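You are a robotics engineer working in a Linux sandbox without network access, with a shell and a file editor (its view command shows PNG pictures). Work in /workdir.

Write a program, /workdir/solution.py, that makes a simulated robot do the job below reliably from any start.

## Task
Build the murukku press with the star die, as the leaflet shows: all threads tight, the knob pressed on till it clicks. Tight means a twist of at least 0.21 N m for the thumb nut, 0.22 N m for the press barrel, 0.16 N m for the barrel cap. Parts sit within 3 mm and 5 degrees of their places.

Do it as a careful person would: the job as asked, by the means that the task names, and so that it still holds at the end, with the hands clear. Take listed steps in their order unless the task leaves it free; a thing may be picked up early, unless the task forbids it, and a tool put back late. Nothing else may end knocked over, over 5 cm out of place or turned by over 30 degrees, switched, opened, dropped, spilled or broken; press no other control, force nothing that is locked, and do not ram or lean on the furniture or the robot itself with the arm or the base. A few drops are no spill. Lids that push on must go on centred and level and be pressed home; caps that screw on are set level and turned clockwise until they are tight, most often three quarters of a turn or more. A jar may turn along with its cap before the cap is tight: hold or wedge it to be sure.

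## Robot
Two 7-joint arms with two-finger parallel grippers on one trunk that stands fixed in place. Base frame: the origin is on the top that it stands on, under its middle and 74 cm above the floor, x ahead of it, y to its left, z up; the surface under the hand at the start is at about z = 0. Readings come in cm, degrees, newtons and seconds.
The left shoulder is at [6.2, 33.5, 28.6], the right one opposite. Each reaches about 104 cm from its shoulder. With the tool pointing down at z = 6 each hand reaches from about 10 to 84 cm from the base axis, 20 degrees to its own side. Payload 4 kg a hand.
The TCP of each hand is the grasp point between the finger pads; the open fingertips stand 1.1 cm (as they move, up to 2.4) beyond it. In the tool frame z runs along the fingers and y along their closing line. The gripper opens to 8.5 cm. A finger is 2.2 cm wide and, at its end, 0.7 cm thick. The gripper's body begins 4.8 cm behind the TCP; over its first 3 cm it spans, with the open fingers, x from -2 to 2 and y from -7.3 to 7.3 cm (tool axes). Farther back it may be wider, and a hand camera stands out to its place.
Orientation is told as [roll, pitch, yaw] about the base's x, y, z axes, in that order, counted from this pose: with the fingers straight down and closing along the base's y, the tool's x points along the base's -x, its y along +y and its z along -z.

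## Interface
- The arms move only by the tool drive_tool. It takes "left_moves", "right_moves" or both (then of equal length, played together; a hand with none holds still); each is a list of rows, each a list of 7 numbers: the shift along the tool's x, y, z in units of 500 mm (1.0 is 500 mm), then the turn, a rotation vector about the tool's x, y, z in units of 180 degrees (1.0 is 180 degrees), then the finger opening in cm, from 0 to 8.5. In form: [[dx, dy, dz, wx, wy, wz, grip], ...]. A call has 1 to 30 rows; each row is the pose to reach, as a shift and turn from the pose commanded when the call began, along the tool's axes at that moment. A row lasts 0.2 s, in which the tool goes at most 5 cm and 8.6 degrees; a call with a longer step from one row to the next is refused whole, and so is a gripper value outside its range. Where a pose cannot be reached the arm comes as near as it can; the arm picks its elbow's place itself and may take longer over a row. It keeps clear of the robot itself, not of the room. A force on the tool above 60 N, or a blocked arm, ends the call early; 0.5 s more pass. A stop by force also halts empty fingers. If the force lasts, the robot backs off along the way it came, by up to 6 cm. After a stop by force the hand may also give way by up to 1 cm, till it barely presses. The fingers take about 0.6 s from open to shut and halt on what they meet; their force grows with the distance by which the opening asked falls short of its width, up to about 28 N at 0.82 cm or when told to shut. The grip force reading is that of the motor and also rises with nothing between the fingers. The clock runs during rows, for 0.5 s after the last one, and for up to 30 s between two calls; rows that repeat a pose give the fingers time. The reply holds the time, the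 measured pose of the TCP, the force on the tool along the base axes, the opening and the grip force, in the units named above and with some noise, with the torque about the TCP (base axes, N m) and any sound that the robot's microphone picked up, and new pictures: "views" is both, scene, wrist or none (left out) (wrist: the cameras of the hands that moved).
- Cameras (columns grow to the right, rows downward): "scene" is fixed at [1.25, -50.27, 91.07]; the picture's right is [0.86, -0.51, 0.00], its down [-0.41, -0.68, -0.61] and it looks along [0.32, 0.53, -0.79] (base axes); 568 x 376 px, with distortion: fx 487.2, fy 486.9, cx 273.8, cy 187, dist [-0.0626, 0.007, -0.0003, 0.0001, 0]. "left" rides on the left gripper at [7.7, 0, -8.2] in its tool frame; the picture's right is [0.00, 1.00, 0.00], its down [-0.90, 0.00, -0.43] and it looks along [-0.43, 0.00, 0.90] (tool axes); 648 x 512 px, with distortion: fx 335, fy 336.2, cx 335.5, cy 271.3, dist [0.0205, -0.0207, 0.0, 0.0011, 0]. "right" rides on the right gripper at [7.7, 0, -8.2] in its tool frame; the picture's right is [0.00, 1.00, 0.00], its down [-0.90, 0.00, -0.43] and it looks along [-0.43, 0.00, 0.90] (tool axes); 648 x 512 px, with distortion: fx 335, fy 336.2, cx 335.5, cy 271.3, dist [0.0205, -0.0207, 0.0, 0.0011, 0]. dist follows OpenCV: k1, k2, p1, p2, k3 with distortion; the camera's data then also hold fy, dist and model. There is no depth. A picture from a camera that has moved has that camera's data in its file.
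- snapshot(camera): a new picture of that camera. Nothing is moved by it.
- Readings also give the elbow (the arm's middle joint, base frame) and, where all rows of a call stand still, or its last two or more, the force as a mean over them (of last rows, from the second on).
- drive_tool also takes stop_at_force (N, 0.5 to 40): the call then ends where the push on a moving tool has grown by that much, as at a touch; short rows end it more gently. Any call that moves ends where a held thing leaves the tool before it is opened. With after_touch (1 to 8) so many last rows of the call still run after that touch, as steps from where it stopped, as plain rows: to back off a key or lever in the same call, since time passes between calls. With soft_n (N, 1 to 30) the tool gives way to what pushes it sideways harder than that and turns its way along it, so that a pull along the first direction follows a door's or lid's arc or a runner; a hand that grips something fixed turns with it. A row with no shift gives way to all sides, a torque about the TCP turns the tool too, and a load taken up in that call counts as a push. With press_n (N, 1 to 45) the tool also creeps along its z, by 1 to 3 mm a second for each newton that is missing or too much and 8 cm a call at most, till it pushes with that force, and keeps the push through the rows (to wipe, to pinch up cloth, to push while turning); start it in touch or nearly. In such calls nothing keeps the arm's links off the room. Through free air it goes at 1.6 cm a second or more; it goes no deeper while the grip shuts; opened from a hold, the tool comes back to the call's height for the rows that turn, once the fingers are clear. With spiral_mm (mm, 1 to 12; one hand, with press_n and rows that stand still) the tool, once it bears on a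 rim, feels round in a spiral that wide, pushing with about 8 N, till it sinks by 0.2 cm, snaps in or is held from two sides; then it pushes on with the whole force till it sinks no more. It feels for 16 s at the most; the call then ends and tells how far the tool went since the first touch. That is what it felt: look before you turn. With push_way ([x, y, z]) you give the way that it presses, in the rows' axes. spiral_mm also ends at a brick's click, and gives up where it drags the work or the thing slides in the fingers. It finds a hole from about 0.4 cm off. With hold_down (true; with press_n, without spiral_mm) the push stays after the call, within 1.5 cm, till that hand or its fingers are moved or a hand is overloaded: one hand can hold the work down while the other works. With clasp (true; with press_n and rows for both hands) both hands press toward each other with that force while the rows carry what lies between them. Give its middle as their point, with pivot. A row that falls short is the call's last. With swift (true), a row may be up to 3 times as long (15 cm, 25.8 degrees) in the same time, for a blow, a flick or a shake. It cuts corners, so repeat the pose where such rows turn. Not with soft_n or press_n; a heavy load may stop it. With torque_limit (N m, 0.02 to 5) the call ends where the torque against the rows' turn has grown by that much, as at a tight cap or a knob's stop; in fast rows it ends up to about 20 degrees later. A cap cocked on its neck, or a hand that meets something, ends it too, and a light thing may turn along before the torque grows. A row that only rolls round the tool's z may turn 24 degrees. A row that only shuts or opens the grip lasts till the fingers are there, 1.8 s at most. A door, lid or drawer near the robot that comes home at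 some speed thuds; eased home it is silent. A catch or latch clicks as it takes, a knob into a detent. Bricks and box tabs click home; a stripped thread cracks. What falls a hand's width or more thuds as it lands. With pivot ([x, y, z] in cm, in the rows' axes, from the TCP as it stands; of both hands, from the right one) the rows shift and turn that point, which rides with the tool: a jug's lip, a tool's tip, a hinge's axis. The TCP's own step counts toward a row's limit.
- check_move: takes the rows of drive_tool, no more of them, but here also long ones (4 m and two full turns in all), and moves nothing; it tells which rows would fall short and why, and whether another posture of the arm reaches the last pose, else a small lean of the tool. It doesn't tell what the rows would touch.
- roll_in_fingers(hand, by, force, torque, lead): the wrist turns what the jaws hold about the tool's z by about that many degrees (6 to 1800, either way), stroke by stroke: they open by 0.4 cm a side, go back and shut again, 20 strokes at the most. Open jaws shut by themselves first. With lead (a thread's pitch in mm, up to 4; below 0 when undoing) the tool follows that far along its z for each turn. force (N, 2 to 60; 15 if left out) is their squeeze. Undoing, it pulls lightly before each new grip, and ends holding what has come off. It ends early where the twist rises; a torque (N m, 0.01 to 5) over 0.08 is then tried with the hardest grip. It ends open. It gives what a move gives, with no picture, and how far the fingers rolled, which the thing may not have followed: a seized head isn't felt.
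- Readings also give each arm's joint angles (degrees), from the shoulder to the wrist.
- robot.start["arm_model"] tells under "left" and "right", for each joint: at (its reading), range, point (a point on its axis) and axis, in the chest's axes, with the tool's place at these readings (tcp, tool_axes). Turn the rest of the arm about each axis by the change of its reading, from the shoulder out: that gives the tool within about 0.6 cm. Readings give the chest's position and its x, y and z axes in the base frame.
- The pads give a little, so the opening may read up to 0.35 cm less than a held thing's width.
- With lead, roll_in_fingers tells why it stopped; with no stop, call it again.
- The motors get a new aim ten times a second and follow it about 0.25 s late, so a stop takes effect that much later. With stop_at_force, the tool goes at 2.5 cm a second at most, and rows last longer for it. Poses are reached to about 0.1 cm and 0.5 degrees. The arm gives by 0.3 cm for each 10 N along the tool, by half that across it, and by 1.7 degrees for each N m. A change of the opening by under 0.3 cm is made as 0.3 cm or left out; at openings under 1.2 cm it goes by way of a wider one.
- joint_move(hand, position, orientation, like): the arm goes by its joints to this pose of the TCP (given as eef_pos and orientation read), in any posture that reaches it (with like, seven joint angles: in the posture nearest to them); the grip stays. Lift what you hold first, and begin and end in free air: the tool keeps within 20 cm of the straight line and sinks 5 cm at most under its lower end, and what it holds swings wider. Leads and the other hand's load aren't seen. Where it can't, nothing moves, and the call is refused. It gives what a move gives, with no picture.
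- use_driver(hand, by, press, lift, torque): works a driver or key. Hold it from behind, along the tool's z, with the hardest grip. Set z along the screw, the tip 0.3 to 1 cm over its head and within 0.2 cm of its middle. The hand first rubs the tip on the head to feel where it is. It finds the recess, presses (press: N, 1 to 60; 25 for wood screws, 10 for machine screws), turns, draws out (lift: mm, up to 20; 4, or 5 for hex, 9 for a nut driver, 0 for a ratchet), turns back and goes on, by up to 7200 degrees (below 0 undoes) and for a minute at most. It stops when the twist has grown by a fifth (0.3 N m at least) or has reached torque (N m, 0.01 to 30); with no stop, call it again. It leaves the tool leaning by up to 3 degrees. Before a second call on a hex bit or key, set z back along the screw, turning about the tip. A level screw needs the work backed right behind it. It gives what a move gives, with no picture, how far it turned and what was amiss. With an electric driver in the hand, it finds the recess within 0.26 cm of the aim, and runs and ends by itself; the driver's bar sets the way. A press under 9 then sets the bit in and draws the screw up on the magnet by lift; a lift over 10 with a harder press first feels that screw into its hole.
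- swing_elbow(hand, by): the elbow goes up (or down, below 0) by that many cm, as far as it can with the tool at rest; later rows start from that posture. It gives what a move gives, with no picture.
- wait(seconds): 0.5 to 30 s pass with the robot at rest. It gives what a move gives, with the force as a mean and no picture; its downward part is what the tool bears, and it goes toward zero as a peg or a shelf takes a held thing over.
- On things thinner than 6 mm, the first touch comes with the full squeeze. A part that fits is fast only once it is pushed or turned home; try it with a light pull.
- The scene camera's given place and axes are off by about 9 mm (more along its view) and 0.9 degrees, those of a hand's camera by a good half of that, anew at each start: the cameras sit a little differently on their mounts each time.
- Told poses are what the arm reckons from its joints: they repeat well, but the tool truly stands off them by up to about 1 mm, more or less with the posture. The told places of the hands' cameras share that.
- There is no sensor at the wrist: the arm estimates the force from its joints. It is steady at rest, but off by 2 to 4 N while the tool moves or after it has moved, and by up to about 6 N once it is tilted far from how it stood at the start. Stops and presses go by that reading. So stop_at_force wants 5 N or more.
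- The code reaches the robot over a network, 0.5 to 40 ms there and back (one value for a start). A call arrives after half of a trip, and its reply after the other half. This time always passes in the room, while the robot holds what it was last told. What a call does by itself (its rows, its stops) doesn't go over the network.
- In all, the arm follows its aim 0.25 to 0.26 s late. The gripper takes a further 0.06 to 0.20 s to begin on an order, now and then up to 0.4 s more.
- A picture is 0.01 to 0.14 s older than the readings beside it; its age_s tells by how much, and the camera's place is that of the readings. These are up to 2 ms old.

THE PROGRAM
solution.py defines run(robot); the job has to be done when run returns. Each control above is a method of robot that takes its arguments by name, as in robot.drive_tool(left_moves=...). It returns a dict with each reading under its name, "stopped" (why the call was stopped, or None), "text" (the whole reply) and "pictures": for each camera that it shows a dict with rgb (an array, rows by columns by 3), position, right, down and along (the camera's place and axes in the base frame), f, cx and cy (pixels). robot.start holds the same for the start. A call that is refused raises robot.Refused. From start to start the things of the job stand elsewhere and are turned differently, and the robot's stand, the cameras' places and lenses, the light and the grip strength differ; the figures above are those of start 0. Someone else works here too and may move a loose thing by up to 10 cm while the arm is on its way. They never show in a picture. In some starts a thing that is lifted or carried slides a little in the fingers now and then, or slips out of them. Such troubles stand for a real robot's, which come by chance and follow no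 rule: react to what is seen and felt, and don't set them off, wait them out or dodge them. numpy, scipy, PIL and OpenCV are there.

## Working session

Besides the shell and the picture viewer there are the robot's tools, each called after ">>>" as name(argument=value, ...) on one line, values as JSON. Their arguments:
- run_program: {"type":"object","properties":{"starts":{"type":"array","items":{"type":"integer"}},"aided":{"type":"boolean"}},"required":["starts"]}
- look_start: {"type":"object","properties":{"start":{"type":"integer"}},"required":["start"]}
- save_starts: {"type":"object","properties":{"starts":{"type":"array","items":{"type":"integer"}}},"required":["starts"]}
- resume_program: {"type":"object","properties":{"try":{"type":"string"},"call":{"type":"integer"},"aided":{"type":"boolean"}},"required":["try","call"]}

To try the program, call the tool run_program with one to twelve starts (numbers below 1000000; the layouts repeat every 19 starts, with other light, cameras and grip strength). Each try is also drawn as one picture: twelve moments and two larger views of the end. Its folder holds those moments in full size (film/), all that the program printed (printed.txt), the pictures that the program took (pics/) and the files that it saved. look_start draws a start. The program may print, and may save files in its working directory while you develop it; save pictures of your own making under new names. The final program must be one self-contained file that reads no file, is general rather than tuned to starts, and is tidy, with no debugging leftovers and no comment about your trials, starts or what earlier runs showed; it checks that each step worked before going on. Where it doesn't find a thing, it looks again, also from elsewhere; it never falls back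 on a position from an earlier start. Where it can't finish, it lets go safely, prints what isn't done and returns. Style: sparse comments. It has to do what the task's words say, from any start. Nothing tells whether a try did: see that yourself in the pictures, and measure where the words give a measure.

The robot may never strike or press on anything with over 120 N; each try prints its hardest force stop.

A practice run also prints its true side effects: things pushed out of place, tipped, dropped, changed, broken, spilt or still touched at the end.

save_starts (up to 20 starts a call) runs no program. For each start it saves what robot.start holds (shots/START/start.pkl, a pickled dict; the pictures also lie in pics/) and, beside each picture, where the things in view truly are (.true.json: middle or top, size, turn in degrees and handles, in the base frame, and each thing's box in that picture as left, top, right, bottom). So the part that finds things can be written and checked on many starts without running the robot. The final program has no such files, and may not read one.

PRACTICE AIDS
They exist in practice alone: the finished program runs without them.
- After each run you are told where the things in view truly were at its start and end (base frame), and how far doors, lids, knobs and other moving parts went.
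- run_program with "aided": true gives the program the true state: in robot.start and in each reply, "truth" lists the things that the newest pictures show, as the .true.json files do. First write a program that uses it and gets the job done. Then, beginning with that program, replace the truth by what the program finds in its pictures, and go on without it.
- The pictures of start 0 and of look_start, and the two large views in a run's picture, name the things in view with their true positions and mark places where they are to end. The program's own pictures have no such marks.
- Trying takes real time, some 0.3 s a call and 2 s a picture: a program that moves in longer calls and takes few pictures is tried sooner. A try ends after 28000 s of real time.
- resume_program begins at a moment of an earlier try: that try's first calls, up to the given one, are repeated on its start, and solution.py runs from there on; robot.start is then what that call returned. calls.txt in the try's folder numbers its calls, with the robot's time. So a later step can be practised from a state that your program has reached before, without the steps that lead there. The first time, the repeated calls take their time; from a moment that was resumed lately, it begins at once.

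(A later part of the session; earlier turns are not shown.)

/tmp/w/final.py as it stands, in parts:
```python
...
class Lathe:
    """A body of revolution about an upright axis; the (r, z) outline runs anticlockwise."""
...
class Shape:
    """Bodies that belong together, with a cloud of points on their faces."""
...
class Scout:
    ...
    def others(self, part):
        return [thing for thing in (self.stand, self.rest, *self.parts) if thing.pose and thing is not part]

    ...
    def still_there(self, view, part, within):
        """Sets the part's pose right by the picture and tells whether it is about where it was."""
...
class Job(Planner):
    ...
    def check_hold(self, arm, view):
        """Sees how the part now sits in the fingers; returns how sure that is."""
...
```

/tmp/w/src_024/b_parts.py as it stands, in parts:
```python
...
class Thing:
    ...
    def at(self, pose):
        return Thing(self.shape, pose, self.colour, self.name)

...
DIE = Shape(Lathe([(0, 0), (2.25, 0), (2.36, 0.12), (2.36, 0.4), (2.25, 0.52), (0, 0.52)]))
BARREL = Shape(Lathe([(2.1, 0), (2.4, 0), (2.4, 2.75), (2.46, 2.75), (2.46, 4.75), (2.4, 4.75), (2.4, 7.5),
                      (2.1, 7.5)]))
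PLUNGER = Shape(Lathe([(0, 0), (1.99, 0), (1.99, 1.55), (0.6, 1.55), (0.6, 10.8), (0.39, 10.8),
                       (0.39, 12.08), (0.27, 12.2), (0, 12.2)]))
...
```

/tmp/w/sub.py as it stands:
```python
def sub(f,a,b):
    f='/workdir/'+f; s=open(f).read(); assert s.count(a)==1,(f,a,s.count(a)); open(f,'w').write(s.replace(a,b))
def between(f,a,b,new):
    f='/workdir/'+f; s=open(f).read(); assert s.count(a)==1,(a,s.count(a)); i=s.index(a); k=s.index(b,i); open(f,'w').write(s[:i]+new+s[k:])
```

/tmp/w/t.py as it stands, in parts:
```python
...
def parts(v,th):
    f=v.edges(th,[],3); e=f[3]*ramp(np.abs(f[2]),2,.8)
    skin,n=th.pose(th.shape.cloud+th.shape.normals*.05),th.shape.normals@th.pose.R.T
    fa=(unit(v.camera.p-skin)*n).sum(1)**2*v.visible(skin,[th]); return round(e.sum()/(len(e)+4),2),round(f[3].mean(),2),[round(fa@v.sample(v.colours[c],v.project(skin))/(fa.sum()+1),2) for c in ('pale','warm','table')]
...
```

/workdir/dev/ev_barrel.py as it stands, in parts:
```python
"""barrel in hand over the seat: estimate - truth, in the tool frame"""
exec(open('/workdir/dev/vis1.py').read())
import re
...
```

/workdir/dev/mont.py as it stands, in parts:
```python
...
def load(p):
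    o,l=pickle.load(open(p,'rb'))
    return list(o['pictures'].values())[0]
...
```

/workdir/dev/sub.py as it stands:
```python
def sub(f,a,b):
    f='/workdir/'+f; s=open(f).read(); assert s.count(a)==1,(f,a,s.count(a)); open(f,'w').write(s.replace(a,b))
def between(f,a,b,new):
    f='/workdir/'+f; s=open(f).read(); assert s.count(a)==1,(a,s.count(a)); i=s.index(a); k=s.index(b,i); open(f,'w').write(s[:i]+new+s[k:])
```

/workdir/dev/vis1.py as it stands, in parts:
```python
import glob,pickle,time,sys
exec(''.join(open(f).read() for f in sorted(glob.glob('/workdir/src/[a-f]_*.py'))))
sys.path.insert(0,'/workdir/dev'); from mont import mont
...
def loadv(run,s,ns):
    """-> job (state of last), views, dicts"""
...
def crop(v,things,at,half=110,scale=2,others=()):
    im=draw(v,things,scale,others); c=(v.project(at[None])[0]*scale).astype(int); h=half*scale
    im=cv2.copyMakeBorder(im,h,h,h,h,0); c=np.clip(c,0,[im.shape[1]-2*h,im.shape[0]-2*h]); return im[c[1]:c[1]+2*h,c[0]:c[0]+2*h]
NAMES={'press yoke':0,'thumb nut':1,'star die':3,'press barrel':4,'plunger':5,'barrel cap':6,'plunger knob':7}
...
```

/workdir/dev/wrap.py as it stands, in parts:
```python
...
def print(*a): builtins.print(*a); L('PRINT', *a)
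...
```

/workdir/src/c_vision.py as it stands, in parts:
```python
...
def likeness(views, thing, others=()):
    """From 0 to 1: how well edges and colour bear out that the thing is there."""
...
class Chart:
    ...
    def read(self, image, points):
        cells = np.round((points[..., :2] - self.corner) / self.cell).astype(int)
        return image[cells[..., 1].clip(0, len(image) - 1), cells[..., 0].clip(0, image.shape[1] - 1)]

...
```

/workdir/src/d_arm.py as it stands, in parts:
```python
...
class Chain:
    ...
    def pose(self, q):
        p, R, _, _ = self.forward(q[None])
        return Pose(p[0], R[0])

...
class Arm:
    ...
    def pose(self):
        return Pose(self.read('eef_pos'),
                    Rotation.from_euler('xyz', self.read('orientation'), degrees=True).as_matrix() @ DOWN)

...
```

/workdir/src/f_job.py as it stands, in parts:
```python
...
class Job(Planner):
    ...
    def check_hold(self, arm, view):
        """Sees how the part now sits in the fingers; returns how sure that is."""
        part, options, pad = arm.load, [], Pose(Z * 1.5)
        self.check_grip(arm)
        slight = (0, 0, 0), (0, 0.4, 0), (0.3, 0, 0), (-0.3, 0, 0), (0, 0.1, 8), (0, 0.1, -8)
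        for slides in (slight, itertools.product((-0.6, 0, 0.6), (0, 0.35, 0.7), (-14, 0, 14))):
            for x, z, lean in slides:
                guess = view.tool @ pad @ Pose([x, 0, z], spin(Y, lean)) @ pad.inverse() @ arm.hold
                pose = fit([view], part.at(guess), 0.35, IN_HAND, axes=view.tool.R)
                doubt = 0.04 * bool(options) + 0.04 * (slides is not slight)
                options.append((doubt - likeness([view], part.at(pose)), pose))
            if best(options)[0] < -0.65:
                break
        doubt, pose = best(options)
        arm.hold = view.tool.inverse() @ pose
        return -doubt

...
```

View /workdir/my/a.jpg

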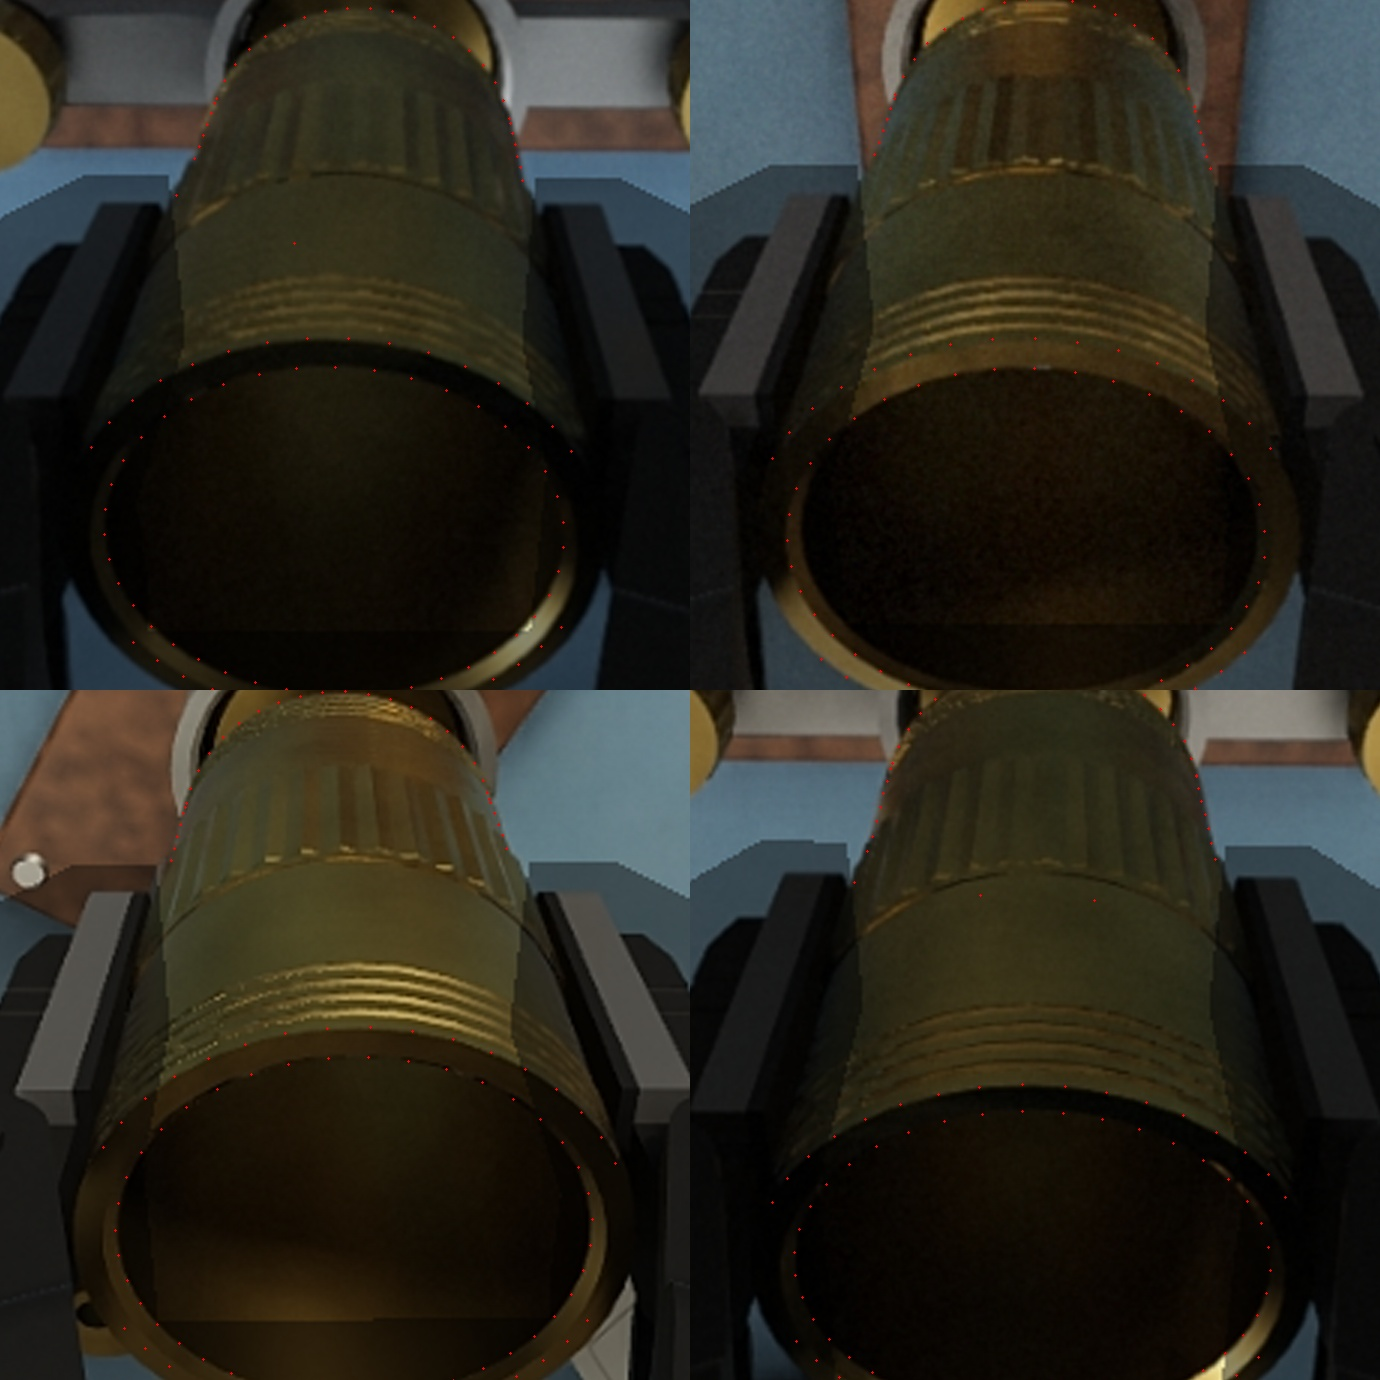

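```bash
cd /workdir; export OMP_NUM_THREADS=1 OPENBLAS_NUM_THREADS=1; cat > /tmp/w/scan.py <<'E'
import sys
src=open('/workdir/dev/ev_barrel.py').read().split("if __name__")[0]
exec(src)
from multiprocessing import Pool
def run_(v):
    global BARREL
    rb,c,ro,rk=v
    BARREL=Shape(Lathe([(rb,c),(rb+c,0),(ro,0),(ro,2.75),(rk,2.75),(rk,4.75),(ro,4.75),(ro,7.5),(rb+c,7.5),(rb,7.5-c)]))
    R=[r for r in map(one,cases) if r and r[6]<5]
    E=np.array([r[4] for r in R]); cz=np.array([r[8] for r in R])
    return f"{v} mean {E.mean(0)} sd {E.std(0).round(3).tolist()} max {np.abs(E).max(0)} tilt {np.mean([abs(r[5]-r[6]) for r in R]):.2f} score {np.mean([r[7] for r in R]):.3f} min {np.min([r[7] for r in R]):.2f}"
V=eval(sys.argv[1])
with Pool(2) as P:
    for s in P.imap(run_,V): print(s,flush=True)
E
timeout 570 python3 /tmp/w/scan.py "[(rb,c,ro,ro+.06) for ro in (2.36,2.4) for rb in (2.0,2.03,2.06) for c in (0.1,0.13)]"
```

```text
(2.0, 0.1, 2.36, 2.42) mean [ 0.11  0.   -0.09] sd [0.049, 0.042, 0.053] max [0.2  0.13 0.25] tilt 0.34 score 0.800 min 0.60
(2.0, 0.13, 2.36, 2.42) mean [ 0.1  -0.   -0.08] sd [0.05, 0.043, 0.055] max [0.21 0.13 0.24] tilt 0.30 score 0.788 min 0.65
(2.03, 0.1, 2.36, 2.42) mean [ 0.07  0.   -0.05] sd [0.049, 0.042, 0.052] max [0.17 0.13 0.21] tilt 0.28 score 0.810 min 0.61
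(2.03, 0.13, 2.36, 2.42) mean [ 0.07 -0.   -0.05] sd [0.049, 0.043, 0.052] max [0.18 0.13 0.21] tilt 0.30 score 0.756 min 0.65
(2.06, 0.1, 2.36, 2.42) mean [ 0.05 -0.   -0.01] sd [0.066, 0.043, 0.062] max [0.32 0.13 0.17] tilt 0.44 score 0.732 min 0.54
(2.06, 0.13, 2.36, 2.42) mean [ 0.09 -0.   -0.05] sd [0.088, 0.046, 0.08] max [0.4  0.15 0.39] tilt 0.79 score 0.658 min 0.53
(2.0, 0.1, 2.4, 2.46) mean [ 0.05 -0.   -0.05] sd [0.058, 0.042, 0.085] max [0.2  0.12 0.31] tilt 0.51 score 0.693 min 0.50
(2.0, 0.13, 2.4, 2.46) mean [ 0.03  0.   -0.04] sd [0.047, 0.042, 0.058] max [0.13 0.12 0.2 ] tilt 0.31 score 0.737 min 0.59
(2.03, 0.1, 2.4, 2.46) mean [ 0.01 -0.   -0.01] sd [0.048, 0.043, 0.053] max [0.11 0.13 0.17] tilt 0.29 score 0.801 min 0.60
(2.03, 0.13, 2.4, 2.46) mean [-0. -0. -0.] sd [0.046, 0.043, 0.056] max [0.1  0.13 0.17] tilt 0.24 score 0.794 min 0.67
(2.06, 0.1, 2.4, 2.46) mean [-0.02 -0.    0.03] sd [0.06, 0.043, 0.058] max [0.26 0.12 0.2 ] tilt 0.35 score 0.804 min 0.62
(2.06, 0.13, 2.4, 2.46) mean [-0.03 -0.    0.03] sd [0.048, 0.043, 0.053] max [0.14 0.13 0.14] tilt 0.33 score 0.764 min 0.63
```

```bash
cd /workdir; export OMP_NUM_THREADS=1 OPENBLAS_NUM_THREADS=1; cat > /tmp/w/e.py <<'E'
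exec(open('/workdir/dev/sub.py').read())
between('src/b_parts.py',"BARREL = Shape(","PLUNGER = ",'''BARREL = Shape(Lathe([(2.04, 0.12), (2.16, 0), (2.4, 0), (2.4, 2.75), (2.46, 2.75), (2.46, 4.75), (2.4, 4.75),
                      (2.4, 7.5), (2.16, 7.5), (2.04, 7.38)]))
''')
sub('dev/vis1.py',"import glob,pickle,time,sys\n","import glob,pickle,time,sys,os\n")
sub('dev/vis1.py',"glob.glob('/workdir/src/[a-f]_*.py')","glob.glob(os.environ.get('SRC','/workdir/src')+'/[a-f]_*.py')")
E
python3 /tmp/w/e.py; cat > dev/ev_all.py <<'E'
"""replays check_hold / still_there on all logged looks: [SRC=dir] python3 dev/ev_all.py out.pkl runs.."""
exec(open('/workdir/dev/vis1.py').read())
import re
from multiprocessing import Pool
cases=[]
for f in sorted(sum([glob.glob(f'/workdir/runs/{r}_start*/log.txt') for r in sys.argv[2:]],[])):
    for l in open(f):
        m=re.match(r'look (\d+) (lower|hand_over|put_down|fetch|pick)',l)
        if m: cases.append((int(f[14:17]),int(f[23:-8]),int(m[1]),m[2]))
def one(c):
    run,s,n,who=c; j,vs,ds=loadv(run,s,n); v=vs[0]; arm=v.arm; k=ds[0]['step']; p=j.parts[k]
    tr=[(np.array(t['centre']),t['tilt']) for t in ds[0]['truth'] or [] if NAMES.get(t['name'])==(1 if k==2 else k)]
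    if not tr: return None
    if who in('fetch','pick'):
        j.still_there(v,p,0.8); pose=p.pose; sc=likeness([v],p,j.others(p)) if pose else 0
    else:
        sc=j.check_hold(arm,v); pose=v.tool@arm.hold
    if not pose: return c,p.name,None,0,0
    m=pose(p.shape.middle); t,tilt=min(tr,key=lambda t:np.linalg.norm(t[0]-m))
    return c,p.name,(m-t)@v.tool.R,min(abs(pose.tilt-tilt),abs(180-pose.tilt-tilt)),sc
with Pool(2) as P: R=[r for r in P.map(one,cases,4) if r]
pickle.dump(R,open(sys.argv[1],'wb'))
for key in sorted({(r[1],r[0][3]) for r in R}):
    g=[r for r in R if (r[1],r[0][3])==key]; ok=[r for r in g if r[2] is not None]; E=np.array([r[2] for r in ok]); sc=np.array([r[4] for r in ok])
    print(f'{key[0]:10}{key[1]:10}{len(g):4} lost {len(g)-len(ok)} mean',E.mean(0),'sd',E.std(0),'max',np.abs(E).max(0),f'tilt {np.mean([r[3] for r in ok]):.1f}/{np.max([r[3] for r in ok]):.1f} score {sc.mean():.2f} min {sc.min():.2f}')
E
(SRC=/tmp/w/src_024 python3 dev/ev_all.py /tmp/w/old.pkl 021 024 > /tmp/w/old.txt 2>&1; python3 dev/ev_all.py /tmp/w/new.pkl 021 024 > /tmp/w/new.txt 2>&1; paste -d'\n' /tmp/w/old.txt /tmp/w/new.txt)
```

```text
barrel    fetch       26 lost 0 mean [ 0.    0.   -0.02] sd [0.05 0.06 0.02] max [0.13 0.16 0.06] tilt 0.0/0.0 score 0.76 min 0.70
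barrel    fetch       26 lost 0 mean [ 0.01  0.   -0.02] sd [0.05 0.06 0.02] max [0.11 0.16 0.06] tilt 0.0/0.0 score 0.79 min 0.68
barrel    hand_over   32 lost 0 mean [-0.05 -0.    0.07] sd [0.08 0.04 0.07] max [0.21 0.12 0.26] tilt 0.4/2.1 score 0.73 min 0.67
barrel    hand_over   32 lost 0 mean [-0.02 -0.    0.04] sd [0.08 0.04 0.06] max [0.28 0.12 0.24] tilt 0.3/2.4 score 0.83 min 0.55
barrel    lower       33 lost 0 mean [-0.02 -0.    0.06] sd [0.09 0.04 0.14] max [0.2  0.11 0.27] tilt 0.7/2.5 score 0.75 min 0.66
barrel    lower       33 lost 0 mean [-0.01  0.   -0.  ] sd [0.04 0.04 0.04] max [0.11 0.1  0.12] tilt 0.2/0.7 score 0.79 min 0.63
barrel    pick        26 lost 1 mean [-0.01 -0.   -0.01] sd [0.06 0.06 0.02] max [0.15 0.14 0.06] tilt 0.0/0.0 score 0.71 min 0.50
barrel    pick        26 lost 0 mean [ 0.02 -0.   -0.01] sd [0.05 0.06 0.02] max [0.12 0.14 0.06] tilt 0.0/0.0 score 0.79 min 0.53
barrel    put_down     1 lost 0 mean [-0.05 -0.05  0.08] sd [0. 0. 0.] max [0.05 0.05 0.08] tilt 0.3/0.3 score 0.84 min 0.84
barrel    put_down     1 lost 0 mean [-0.16 -0.08  0.29] sd [0. 0. 0.] max [0.16 0.08 0.29] tilt 0.3/0.3 score 0.58 min 0.58
cap       fetch       44 lost 0 mean [-0.01  0.01  0.02] sd [0.05 0.05 0.01] max [0.14 0.12 0.03] tilt 0.0/0.0 score 0.84 min 0.68
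cap       fetch       44 lost 0 mean [-0.01  0.01  0.02] sd [0.05 0.05 0.01] max [0.14 0.12 0.03] tilt 0.0/0.0 score 0.84 min 0.68
cap       hand_over    1 lost 0 mean [-0.03 -0.02  0.09] sd [0. 0. 0.] max [0.03 0.02 0.09] tilt 1.3/1.3 score 0.82 min 0.82
cap       hand_over    1 lost 0 mean [-0.02 -0.03  0.08] sd [0. 0. 0.] max [0.02 0.03 0.08] tilt 1.5/1.5 score 0.83 min 0.83
cap       lower       32 lost 0 mean [-0.03  0.01 -0.  ] sd [0.05 0.04 0.03] max [0.12 0.1  0.09] tilt 0.3/1.1 score 0.81 min 0.74
cap       lower       32 lost 0 mean [-0.02  0.01 -0.  ] sd [0.05 0.04 0.03] max [0.12 0.1  0.1 ] tilt 0.3/1.1 score 0.80 min 0.73
cap       pick        43 lost 1 mean [-0.04  0.01  0.01] sd [0.06 0.04 0.01] max [0.2  0.1  0.03] tilt 0.0/0.0 score 0.81 min 0.68
cap       pick        43 lost 1 mean [-0.04  0.01  0.01] sd [0.06 0.04 0.01] max [0.2  0.1  0.03] tilt 0.0/0.0 score 0.81 min 0.68
cap       put_down    12 lost 0 mean [-0.02  0.02 -0.02] sd [0.06 0.04 0.05] max [0.12 0.09 0.11] tilt 0.4/0.9 score 0.83 min 0.80
cap       put_down    12 lost 0 mean [-0.01  0.02 -0.03] sd [0.06 0.04 0.05] max [0.11 0.09 0.11] tilt 0.4/0.9 score 0.83 min 0.80
knob      fetch       27 lost 0 mean [-0.01  0.01  0.02] sd [0.06 0.05 0.05] max [0.14 0.11 0.28] tilt 0.4/11.4 score 0.90 min 0.59
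knob      fetch       27 lost 0 mean [-0.01  0.01  0.02] sd [0.06 0.05 0.05] max [0.14 0.11 0.28] tilt 0.4/11.4 score 0.90 min 0.59
knob      hand_over    2 lost 0 mean [-0.03 -0.04  0.01] sd [0.06 0.03 0.07] max [0.1  0.07 0.08] tilt 1.1/2.0 score 0.77 min 0.68
knob      hand_over    2 lost 0 mean [-0.03 -0.04  0.01] sd [0.06 0.03 0.07] max [0.09 0.08 0.08] tilt 1.2/2.1 score 0.76 min 0.68
knob      lower       23 lost 0 mean [-0.01 -0.   -0.01] sd [0.04 0.05 0.05] max [0.08 0.1  0.1 ] tilt 0.4/1.7 score 0.81 min 0.64
knob      lower       23 lost 0 mean [-0.01 -0.   -0.01] sd [0.04 0.05 0.05] max [0.08 0.1  0.1 ] tilt 0.4/1.7 score 0.80 min 0.62
knob      pick        27 lost 0 mean [-0.04  0.01  0.02] sd [0.08 0.05 0.04] max [0.36 0.09 0.23] tilt 0.4/11.4 score 0.87 min 0.42
knob      pick        27 lost 0 mean [-0.04  0.01  0.02] sd [0.08 0.05 0.04] max [0.36 0.09 0.23] tilt 0.4/11.4 score 0.87 min 0.42
knob      put_down     1 lost 0 mean [-0.    0.06  0.01] sd [0. 0. 0.] max [0.   0.06 0.01] tilt 0.7/0.7 score 0.88 min 0.88
knob      put_down     1 lost 0 mean [-0.    0.06  0.02] sd [0. 0. 0.] max [0.   0.06 0.02] tilt 0.8/0.8 score 0.88 min 0.88
plunger   fetch       35 lost 0 mean [-0.    0.01 -0.  ] sd [0.05 0.05 0.01] max [0.16 0.18 0.02] tilt 0.0/0.4 score 0.85 min 0.54
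plunger   fetch       35 lost 0 mean [-0.    0.01 -0.  ] sd [0.05 0.05 0.01] max [0.16 0.18 0.02] tilt 0.0/0.4 score 0.85 min 0.54
plunger   hand_over    2 lost 0 mean [0.03 0.02 0.05] sd [0.04 0.01 0.03] max [0.06 0.02 0.09] tilt 0.7/0.9 score 0.77 min 0.75
plunger   hand_over    2 lost 0 mean [0.03 0.02 0.07] sd [0.04 0.01 0.02] max [0.06 0.03 0.09] tilt 0.5/0.5 score 0.76 min 0.75
plunger   lower       33 lost 0 mean [-0.05  0.01 -0.08] sd [0.21 0.05 0.48] max [1.19 0.1  2.78] tilt 0.4/7.0 score 0.88 min 0.40
plunger   lower       33 lost 0 mean [-0.04  0.01 -0.08] sd [0.19 0.05 0.44] max [1.05 0.11 2.57] tilt 0.5/8.9 score 0.87 min 0.36
plunger   pick        35 lost 0 mean [-0.02  0.01  0.01] sd [0.06 0.05 0.01] max [0.13 0.1  0.04] tilt 0.0/0.4 score 0.87 min 0.53
plunger   pick        35 lost 0 mean [-0.02  0.01  0.01] sd [0.06 0.05 0.01] max [0.13 0.1  0.05] tilt 0.0/0.4 score 0.87 min 0.55
plunger   put_down    10 lost 0 mean [-0.02 -0.   -0.12] sd [0.09 0.02 0.29] max [0.19 0.04 0.95] tilt 0.8/4.6 score 0.87 min 0.67
plunger   put_down    10 lost 0 mean [-0.02 -0.   -0.12] sd [0.09 0.02 0.29] max [0.19 0.04 0.96] tilt 0.8/4.5 score 0.85 min 0.59
star die  fetch       28 lost 1 mean [0.01 0.   0.04] sd [0.07 0.06 0.01] max [0.21 0.15 0.05] tilt 0.0/0.0 score 0.76 min 0.62
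star die  fetch       28 lost 1 mean [0.01 0.   0.04] sd [0.07 0.06 0.01] max [0.21 0.15 0.05] tilt 0.0/0.0 score 0.76 min 0.62
star die  lower       23 lost 0 mean [ 0.04  0.01 -0.04] sd [0.05 0.05 0.05] max [0.16 0.12 0.11] tilt 0.5/1.0 score 0.84 min 0.73
star die  lower       23 lost 0 mean [ 0.05  0.01 -0.05] sd [0.05 0.04 0.04] max [0.16 0.12 0.14] tilt 0.5/1.3 score 0.84 min 0.74
star die  pick        27 lost 0 mean [0.01 0.   0.04] sd [0.07 0.06 0.01] max [0.2  0.13 0.05] tilt 0.0/0.0 score 0.76 min 0.61
star die  pick        27 lost 0 mean [0.01 0.   0.04] sd [0.07 0.06 0.01] max [0.2  0.13 0.05] tilt 0.0/0.0 score 0.76 min 0.61
thumb nut fetch       63 lost 0 mean [0.01 0.01 0.  ] sd [0.05 0.06 0.02] max [0.15 0.17 0.12] tilt 0.1/7.7 score 0.86 min 0.72
thumb nut fetch       63 lost 0 mean [0.01 0.01 0.  ] sd [0.05 0.06 0.02] max [0.15 0.17 0.12] tilt 0.1/7.7 score 0.86 min 0.72
thumb nut hand_over    3 lost 0 mean [-0.04  0.    0.01] sd [0.06 0.08 0.08] max [0.11 0.11 0.11] tilt 0.5/0.9 score 0.70 min 0.63
thumb nut hand_over    3 lost 0 mean [-0.04  0.    0.01] sd [0.06 0.08 0.08] max [0.11 0.11 0.11] tilt 0.5/0.9 score 0.70 min 0.63
thumb nut lower       48 lost 0 mean [-0.04 -0.    0.03] sd [0.06 0.05 0.05] max [0.2  0.14 0.17] tilt 0.5/5.9 score 0.87 min 0.64
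thumb nut lower       48 lost 0 mean [-0.04 -0.    0.03] sd [0.06 0.05 0.05] max [0.2  0.14 0.17] tilt 0.5/5.9 score 0.88 min 0.64
thumb nut pick        62 lost 1 mean [-0.  0.  0.] sd [0.05 0.05 0.02] max [0.12 0.15 0.12] tilt 0.1/7.7 score 0.88 min 0.58
thumb nut pick        62 lost 1 mean [-0.  0.  0.] sd [0.05 0.05 0.02] max [0.12 0.15 0.12] tilt 0.1/7.7 score 0.88 min 0.58
thumb nut put_down     3 lost 0 mean [-0.08  0.01  0.16] sd [0.06 0.02 0.14] max [0.14 0.03 0.36] tilt 1.9/2.2 score 0.87 min 0.80
thumb nut put_down     3 lost 0 mean [-0.08  0.01  0.16] sd [0.05 0.02 0.14] max [0.14 0.03 0.36] tilt 2.0/2.2 score 0.87 min 0.80
yoke      fetch       39 lost 0 mean [0.01 0.   0.08] sd [0.06 0.05 0.19] max [0.14 0.11 1.19] tilt 0.1/0.8 score 0.78 min 0.58
yoke      fetch       39 lost 0 mean [0.01 0.   0.08] sd [0.06 0.05 0.19] max [0.14 0.11 1.19] tilt 0.1/0.8 score 0.78 min 0.58
yoke      lower       25 lost 0 mean [ 0.01 -0.   -0.03] sd [0.06 0.05 0.05] max [0.14 0.13 0.1 ] tilt 0.3/0.5 score 0.83 min 0.76
yoke      lower       25 lost 0 mean [ 0.01 -0.   -0.03] sd [0.06 0.05 0.05] max [0.15 0.13 0.1 ] tilt 0.3/0.5 score 0.83 min 0.75
yoke      pick        39 lost 3 mean [0.01 0.   0.03] sd [0.07 0.05 0.03] max [0.15 0.11 0.1 ] tilt 0.0/0.8 score 0.80 min 0.71
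yoke      pick        39 lost 3 mean [0.01 0.   0.03] sd [0.07 0.05 0.03] max [0.15 0.11 0.1 ] tilt 0.0/0.8 score 0.80 min 0.71
yoke      put_down     3 lost 0 mean [-0.01 -0.02 -0.05] sd [0.05 0.02 0.04] max [0.06 0.03 0.07] tilt 0.3/0.5 score 0.78 min 0.70
yoke      put_down     3 lost 0 mean [-0.01 -0.01 -0.05] sd [0.05 0.02 0.04] max [0.06 0.03 0.08] tilt 0.3/0.5 score 0.78 min 0.71
```

```bash
cd /workdir; export OMP_NUM_THREADS=1 OPENBLAS_NUM_THREADS=1; grep -n "between_pads" src/c_vision.py; grep -n -A1 "^BARREL" src/b_parts.py; cat > /tmp/w/y.py <<'E'
exec(open('/workdir/dev/vis1.py').read())
R=pickle.load(open('/tmp/w/new.pkl','rb'))
bad=sorted([r for r in R if r[1]=='barrel' and r[2] is not None and r[0][3] not in('fetch',)],key=lambda r:r[4])[:4]
ims=[]
for r in bad:
    print(r); run,s,n,who=r[0]
    j,vs,ds=loadv(run,s,[n]); v=vs[0]; arm=v.arm
    if who=='pick': j.still_there(v,j.parts[4],.8); t=j.parts[4]
    else: j.check_hold(arm,v); t=arm.load.at(v.tool@arm.hold)
    ims.append(crop(v,[t],t.middle,half=150,scale=2))
cv2.imwrite('/workdir/my/a.jpg',np.vstack([np.hstack(ims[:2]),np.hstack(ims[2:4])]))
E
python3 /tmp/w/y.py
```

```text
90:        between_pads = (np.abs(across) < self.gap / 2 - 0.2) & (ahead < 6)
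91:        distances = np.where(between_pads, 1, np.linalg.norm(points - self.camera.p, axis=1))
128:BARREL = Shape(Lathe([(2.04, 0.12), (2.16, 0), (2.4, 0), (2.4, 2.75), (2.46, 2.75), (2.46, 4.75), (2.4, 4.75),
129-                      (2.4, 7.5), (2.16, 7.5), (2.04, 7.38)]))
((24, 76, 80, 'pick'), 'barrel', array([ 0.  , -0.05,  0.06]), np.float64(0.0008032027306046364), np.float64(0.5344131370944122))
((24, 74, 53, 'hand_over'), 'barrel', array([-0.28,  0.03,  0.19]), np.float64(0.4195554845882583), np.float64(0.5493579165668538))
((24, 76, 78, 'put_down'), 'barrel', array([-0.16, -0.08,  0.29]), np.float64(0.30971052718902037), np.float64(0.5839549854524212))
((21, 61, 45, 'hand_over'), 'barrel', array([ 0.02, -0.  ,  0.24]), np.float64(2.4050866230225125), np.float64(0.5905473500431058))
```

View /workdir/my/a.jpg

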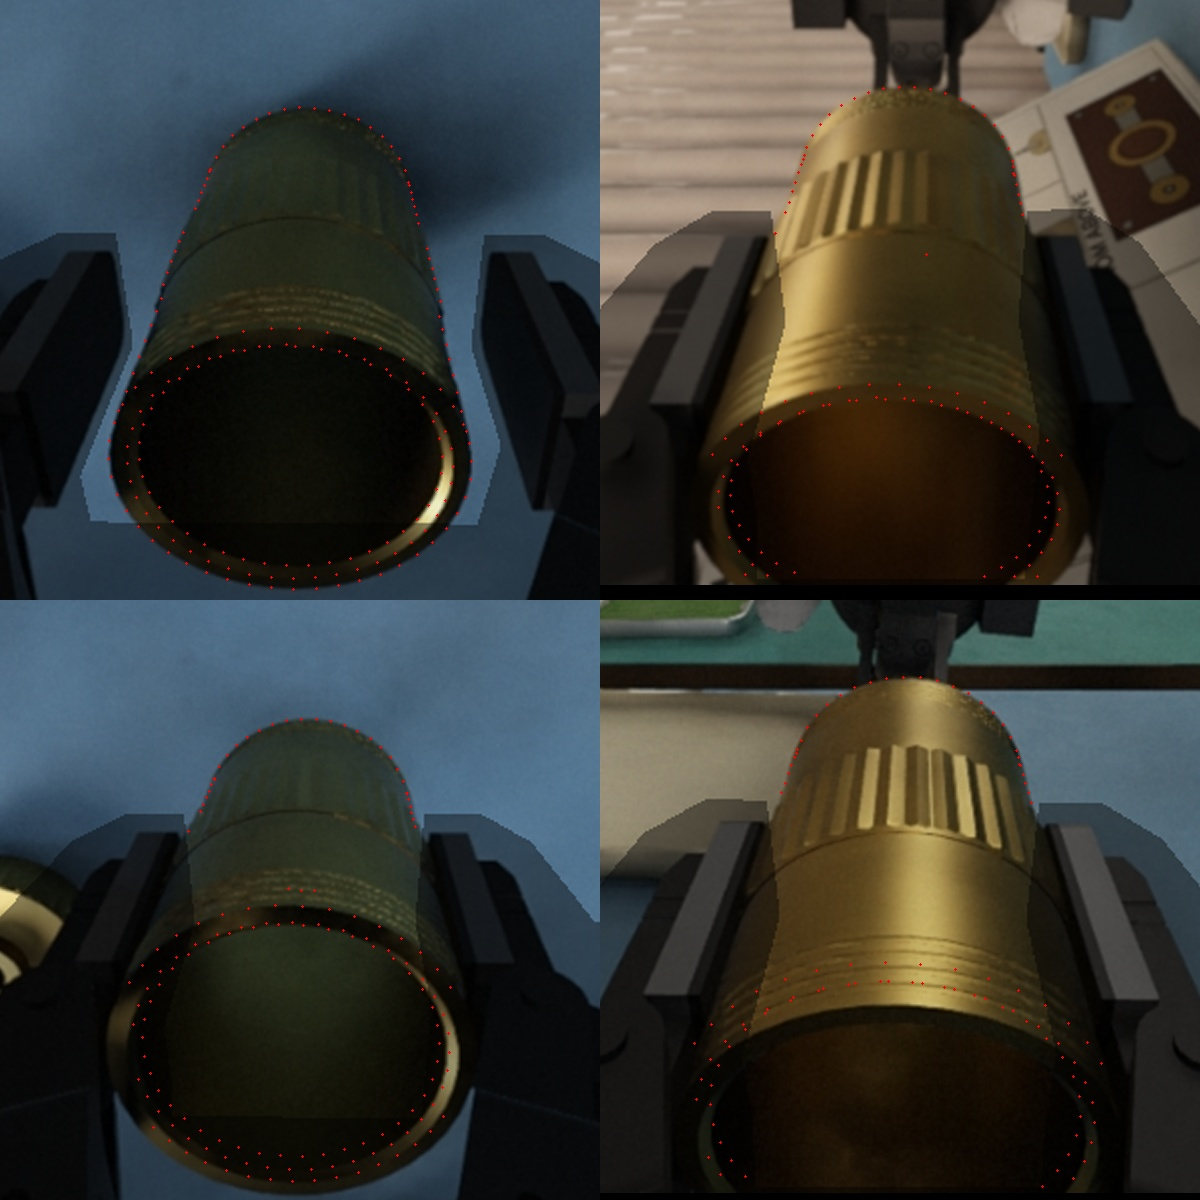

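```bash
cd /workdir; export OMP_NUM_THREADS=1 OPENBLAS_NUM_THREADS=1; cat > /tmp/w/e.py <<'E'
exec(open('/workdir/dev/sub.py').read())
sub('src/f_job.py',"slight = (0, 0, 0), (0, 0.4, 0), (0.3, 0, 0), (-0.3, 0, 0), (0, 0.1, 8), (0, 0.1, -8)","slight = (0, 0, 0), (0, 0.4, 0), (0, -0.3, 0), (0.3, 0, 0), (-0.3, 0, 0), (0, 0.1, 8), (0, 0.1, -8)")
E
python3 /tmp/w/e.py; timeout 560 python3 dev/ev_all.py /tmp/w/new.pkl 016 017 021 024 > /tmp/w/new2.txt 2>&1; grep -v "fetch\|pick" /tmp/w/new2.txt; grep "^barrel" /tmp/w/new2.txt | grep "fetch\|pick"
```

```text
barrel    hand_over   63 lost 0 mean [-0.02  0.    0.04] sd [0.08 0.05 0.15] max [0.35 0.18 1.09] tilt 0.3/2.9 score 0.83 min 0.45
barrel    lower       65 lost 0 mean [-0.01 -0.    0.01] sd [0.04 0.04 0.05] max [0.11 0.12 0.18] tilt 0.2/1.0 score 0.80 min 0.60
barrel    put_down     2 lost 0 mean [-0.06 -0.04  0.04] sd [0.05 0.01 0.05] max [0.12 0.05 0.09] tilt 1.0/1.6 score 0.73 min 0.63
cap       hand_over    1 lost 0 mean [-0.02 -0.03  0.08] sd [0. 0. 0.] max [0.02 0.03 0.08] tilt 1.5/1.5 score 0.83 min 0.83
cap       lower       61 lost 0 mean [-0.02 -0.   -0.  ] sd [0.05 0.05 0.05] max [0.12 0.11 0.19] tilt 0.3/1.1 score 0.81 min 0.72
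cap       put_down    23 lost 0 mean [-0.03 -0.01 -0.  ] sd [0.06 0.05 0.05] max [0.13 0.14 0.11] tilt 0.4/0.9 score 0.83 min 0.78
knob      hand_over    3 lost 0 mean [-0.02  0.01  0.02] sd [0.06 0.08 0.06] max [0.09 0.11 0.08] tilt 0.9/2.1 score 0.78 min 0.68
knob      lower       41 lost 0 mean [-0.02 -0.    0.  ] sd [0.05 0.05 0.06] max [0.24 0.1  0.13] tilt 0.3/1.7 score 0.81 min 0.62
knob      put_down     2 lost 0 mean [-0.03  0.02  0.06] sd [0.03 0.03 0.04] max [0.06 0.06 0.1 ] tilt 1.0/1.1 score 0.85 min 0.81
plunger   hand_over    2 lost 0 mean [0.03 0.02 0.07] sd [0.04 0.01 0.02] max [0.06 0.03 0.09] tilt 0.5/0.5 score 0.76 min 0.75
plunger   lower       63 lost 0 mean [-0.03  0.01 -0.04] sd [0.15 0.05 0.33] max [1.05 0.2  2.57] tilt 0.4/8.9 score 0.87 min 0.36
plunger   put_down    22 lost 0 mean [-0.05 -0.01 -0.09] sd [0.1  0.04 0.31] max [0.38 0.15 1.11] tilt 0.9/8.9 score 0.86 min 0.57
star die  lower       43 lost 0 mean [ 0.05  0.01 -0.05] sd [0.05 0.06 0.05] max [0.16 0.19 0.16] tilt 0.4/1.1 score 0.85 min 0.74
star die  put_down     1 lost 0 mean [-12.55  -2.93  -2.69] sd [0. 0. 0.] max [12.55  2.93  2.69] tilt 15.7/15.7 score 0.00 min -0.00
thumb nut hand_over    3 lost 0 mean [-0.03  0.    0.01] sd [0.06 0.08 0.08] max [0.11 0.11 0.11] tilt 0.5/0.9 score 0.70 min 0.64
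thumb nut lower       88 lost 0 mean [-0.04 -0.    0.03] sd [0.06 0.05 0.06] max [0.2  0.14 0.28] tilt 0.4/5.9 score 0.88 min 0.64
thumb nut put_down     5 lost 0 mean [-0.07 -0.01  0.09] sd [0.06 0.03 0.14] max [0.14 0.04 0.36] tilt 1.3/2.2 score 0.89 min 0.80
yoke      lower       45 lost 0 mean [ 0.01  0.   -0.03] sd [0.06 0.05 0.06] max [0.2  0.14 0.18] tilt 0.2/0.5 score 0.82 min 0.72
yoke      put_down     5 lost 0 mean [-0.01  0.   -0.02] sd [0.04 0.03 0.06] max [0.06 0.04 0.08] tilt 0.3/0.5 score 0.78 min 0.71
barrel    fetch       48 lost 0 mean [ 0.02  0.   -0.02] sd [0.05 0.07 0.03] max [0.11 0.2  0.1 ] tilt 0.0/1.1 score 0.80 min 0.68
barrel    pick        48 lost 0 mean [ 0.01  0.   -0.01] sd [0.05 0.07 0.03] max [0.12 0.19 0.1 ] tilt 0.0/1.0 score 0.80 min 0.53
```

```bash
cd /workdir; export OMP_NUM_THREADS=1 OPENBLAS_NUM_THREADS=1; cat dev/ev_survey2.py | head -30; (python3 dev/ev_survey2.py 021 024 > /tmp/w/surv.txt 2>&1; python3 dev/ev_seek.py 016 017 021 024 > /tmp/w/seek.txt 2>&1; echo done >> /tmp/w/seek.txt) & sleep 545; cat /tmp/w/surv.txt /tmp/w/seek.txt | cut -c1-200
```

```text
exec(open('/workdir/dev/vis1.py').read())
from multiprocessing import Pool
def one(f):
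    run,s=int(f[14:17]),int(f[23:-8])
    L=[l.split() for l in open(f).read().split('\nsurvey')[0].split('\n') if l.startswith('look')]
    j,vs,ds=loadv(run,s,[int(l[1]) for l in L])
    for t in (j.stand,j.leaflet,j.rest,*j.parts): t.pose=None
    for a in j.arms: a.eye=np.zeros(6)
    first=[v for v,l in zip(vs,L) if l[2]=='sweep']
    for v in vs: v.mask(MAST)
    a=j.find_stand(first); s0=likeness(first,j.stand); b=j.find_leaflet(first); s1=likeness(first,j.leaflet); j.take_stock(vs)
    T=[t for d in ds for t in d['truth']]; out=[]; sc=[]; er=[]
    for k,p in enumerate(j.parts+[j.rest]):
        tr=[np.array(t['centre']) for t in T if NAMES.get(t['name'],8 if t['name']=='die rest' else -1)==(1 if k==2 else k)]
        e=p.pose and min([apart(c,p.middle) for c in tr],default=9)
        if p.pose: sc.append(likeness(vs,p)); er.append(e)
        if e is None or e>.5: out.append((p.name,e))
    lf=next(np.array(t['centre']) for t in T if 'leaf' in t['name'])
    return f'{s}:{s0:.2f}/{s1:.2f}/L{apart(lf,j.leaflet.pose(X*19.3/2/np.cos(np.radians(61))*.97)):.1f}/{min(sc):.2f}/{max(er):.2f}'+(f' {a} {b} {out}' if out or not(a and b) else '')
with Pool(2) as P: print('  '.join(P.map(one,sorted(sum([glob.glob(f'/workdir/runs/{r}_start*/log.txt') for r in sys.argv[1:]],[])),1)))
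53:0.92/0.00/L0.3/0.72/0.07  57:0.94/0.00/L0.3/0.69/0.12  58:0.90/0.00/L0.2/0.66/0.13  59:0.90/0.00/L0.2/0.64/0.15  60:0.94/0.00/L0.1/0.66/0.10  61:0.93/0.00/L0.3/0.72/0.13  62:0.94/0.00/L0.2/0.72/0.0
```

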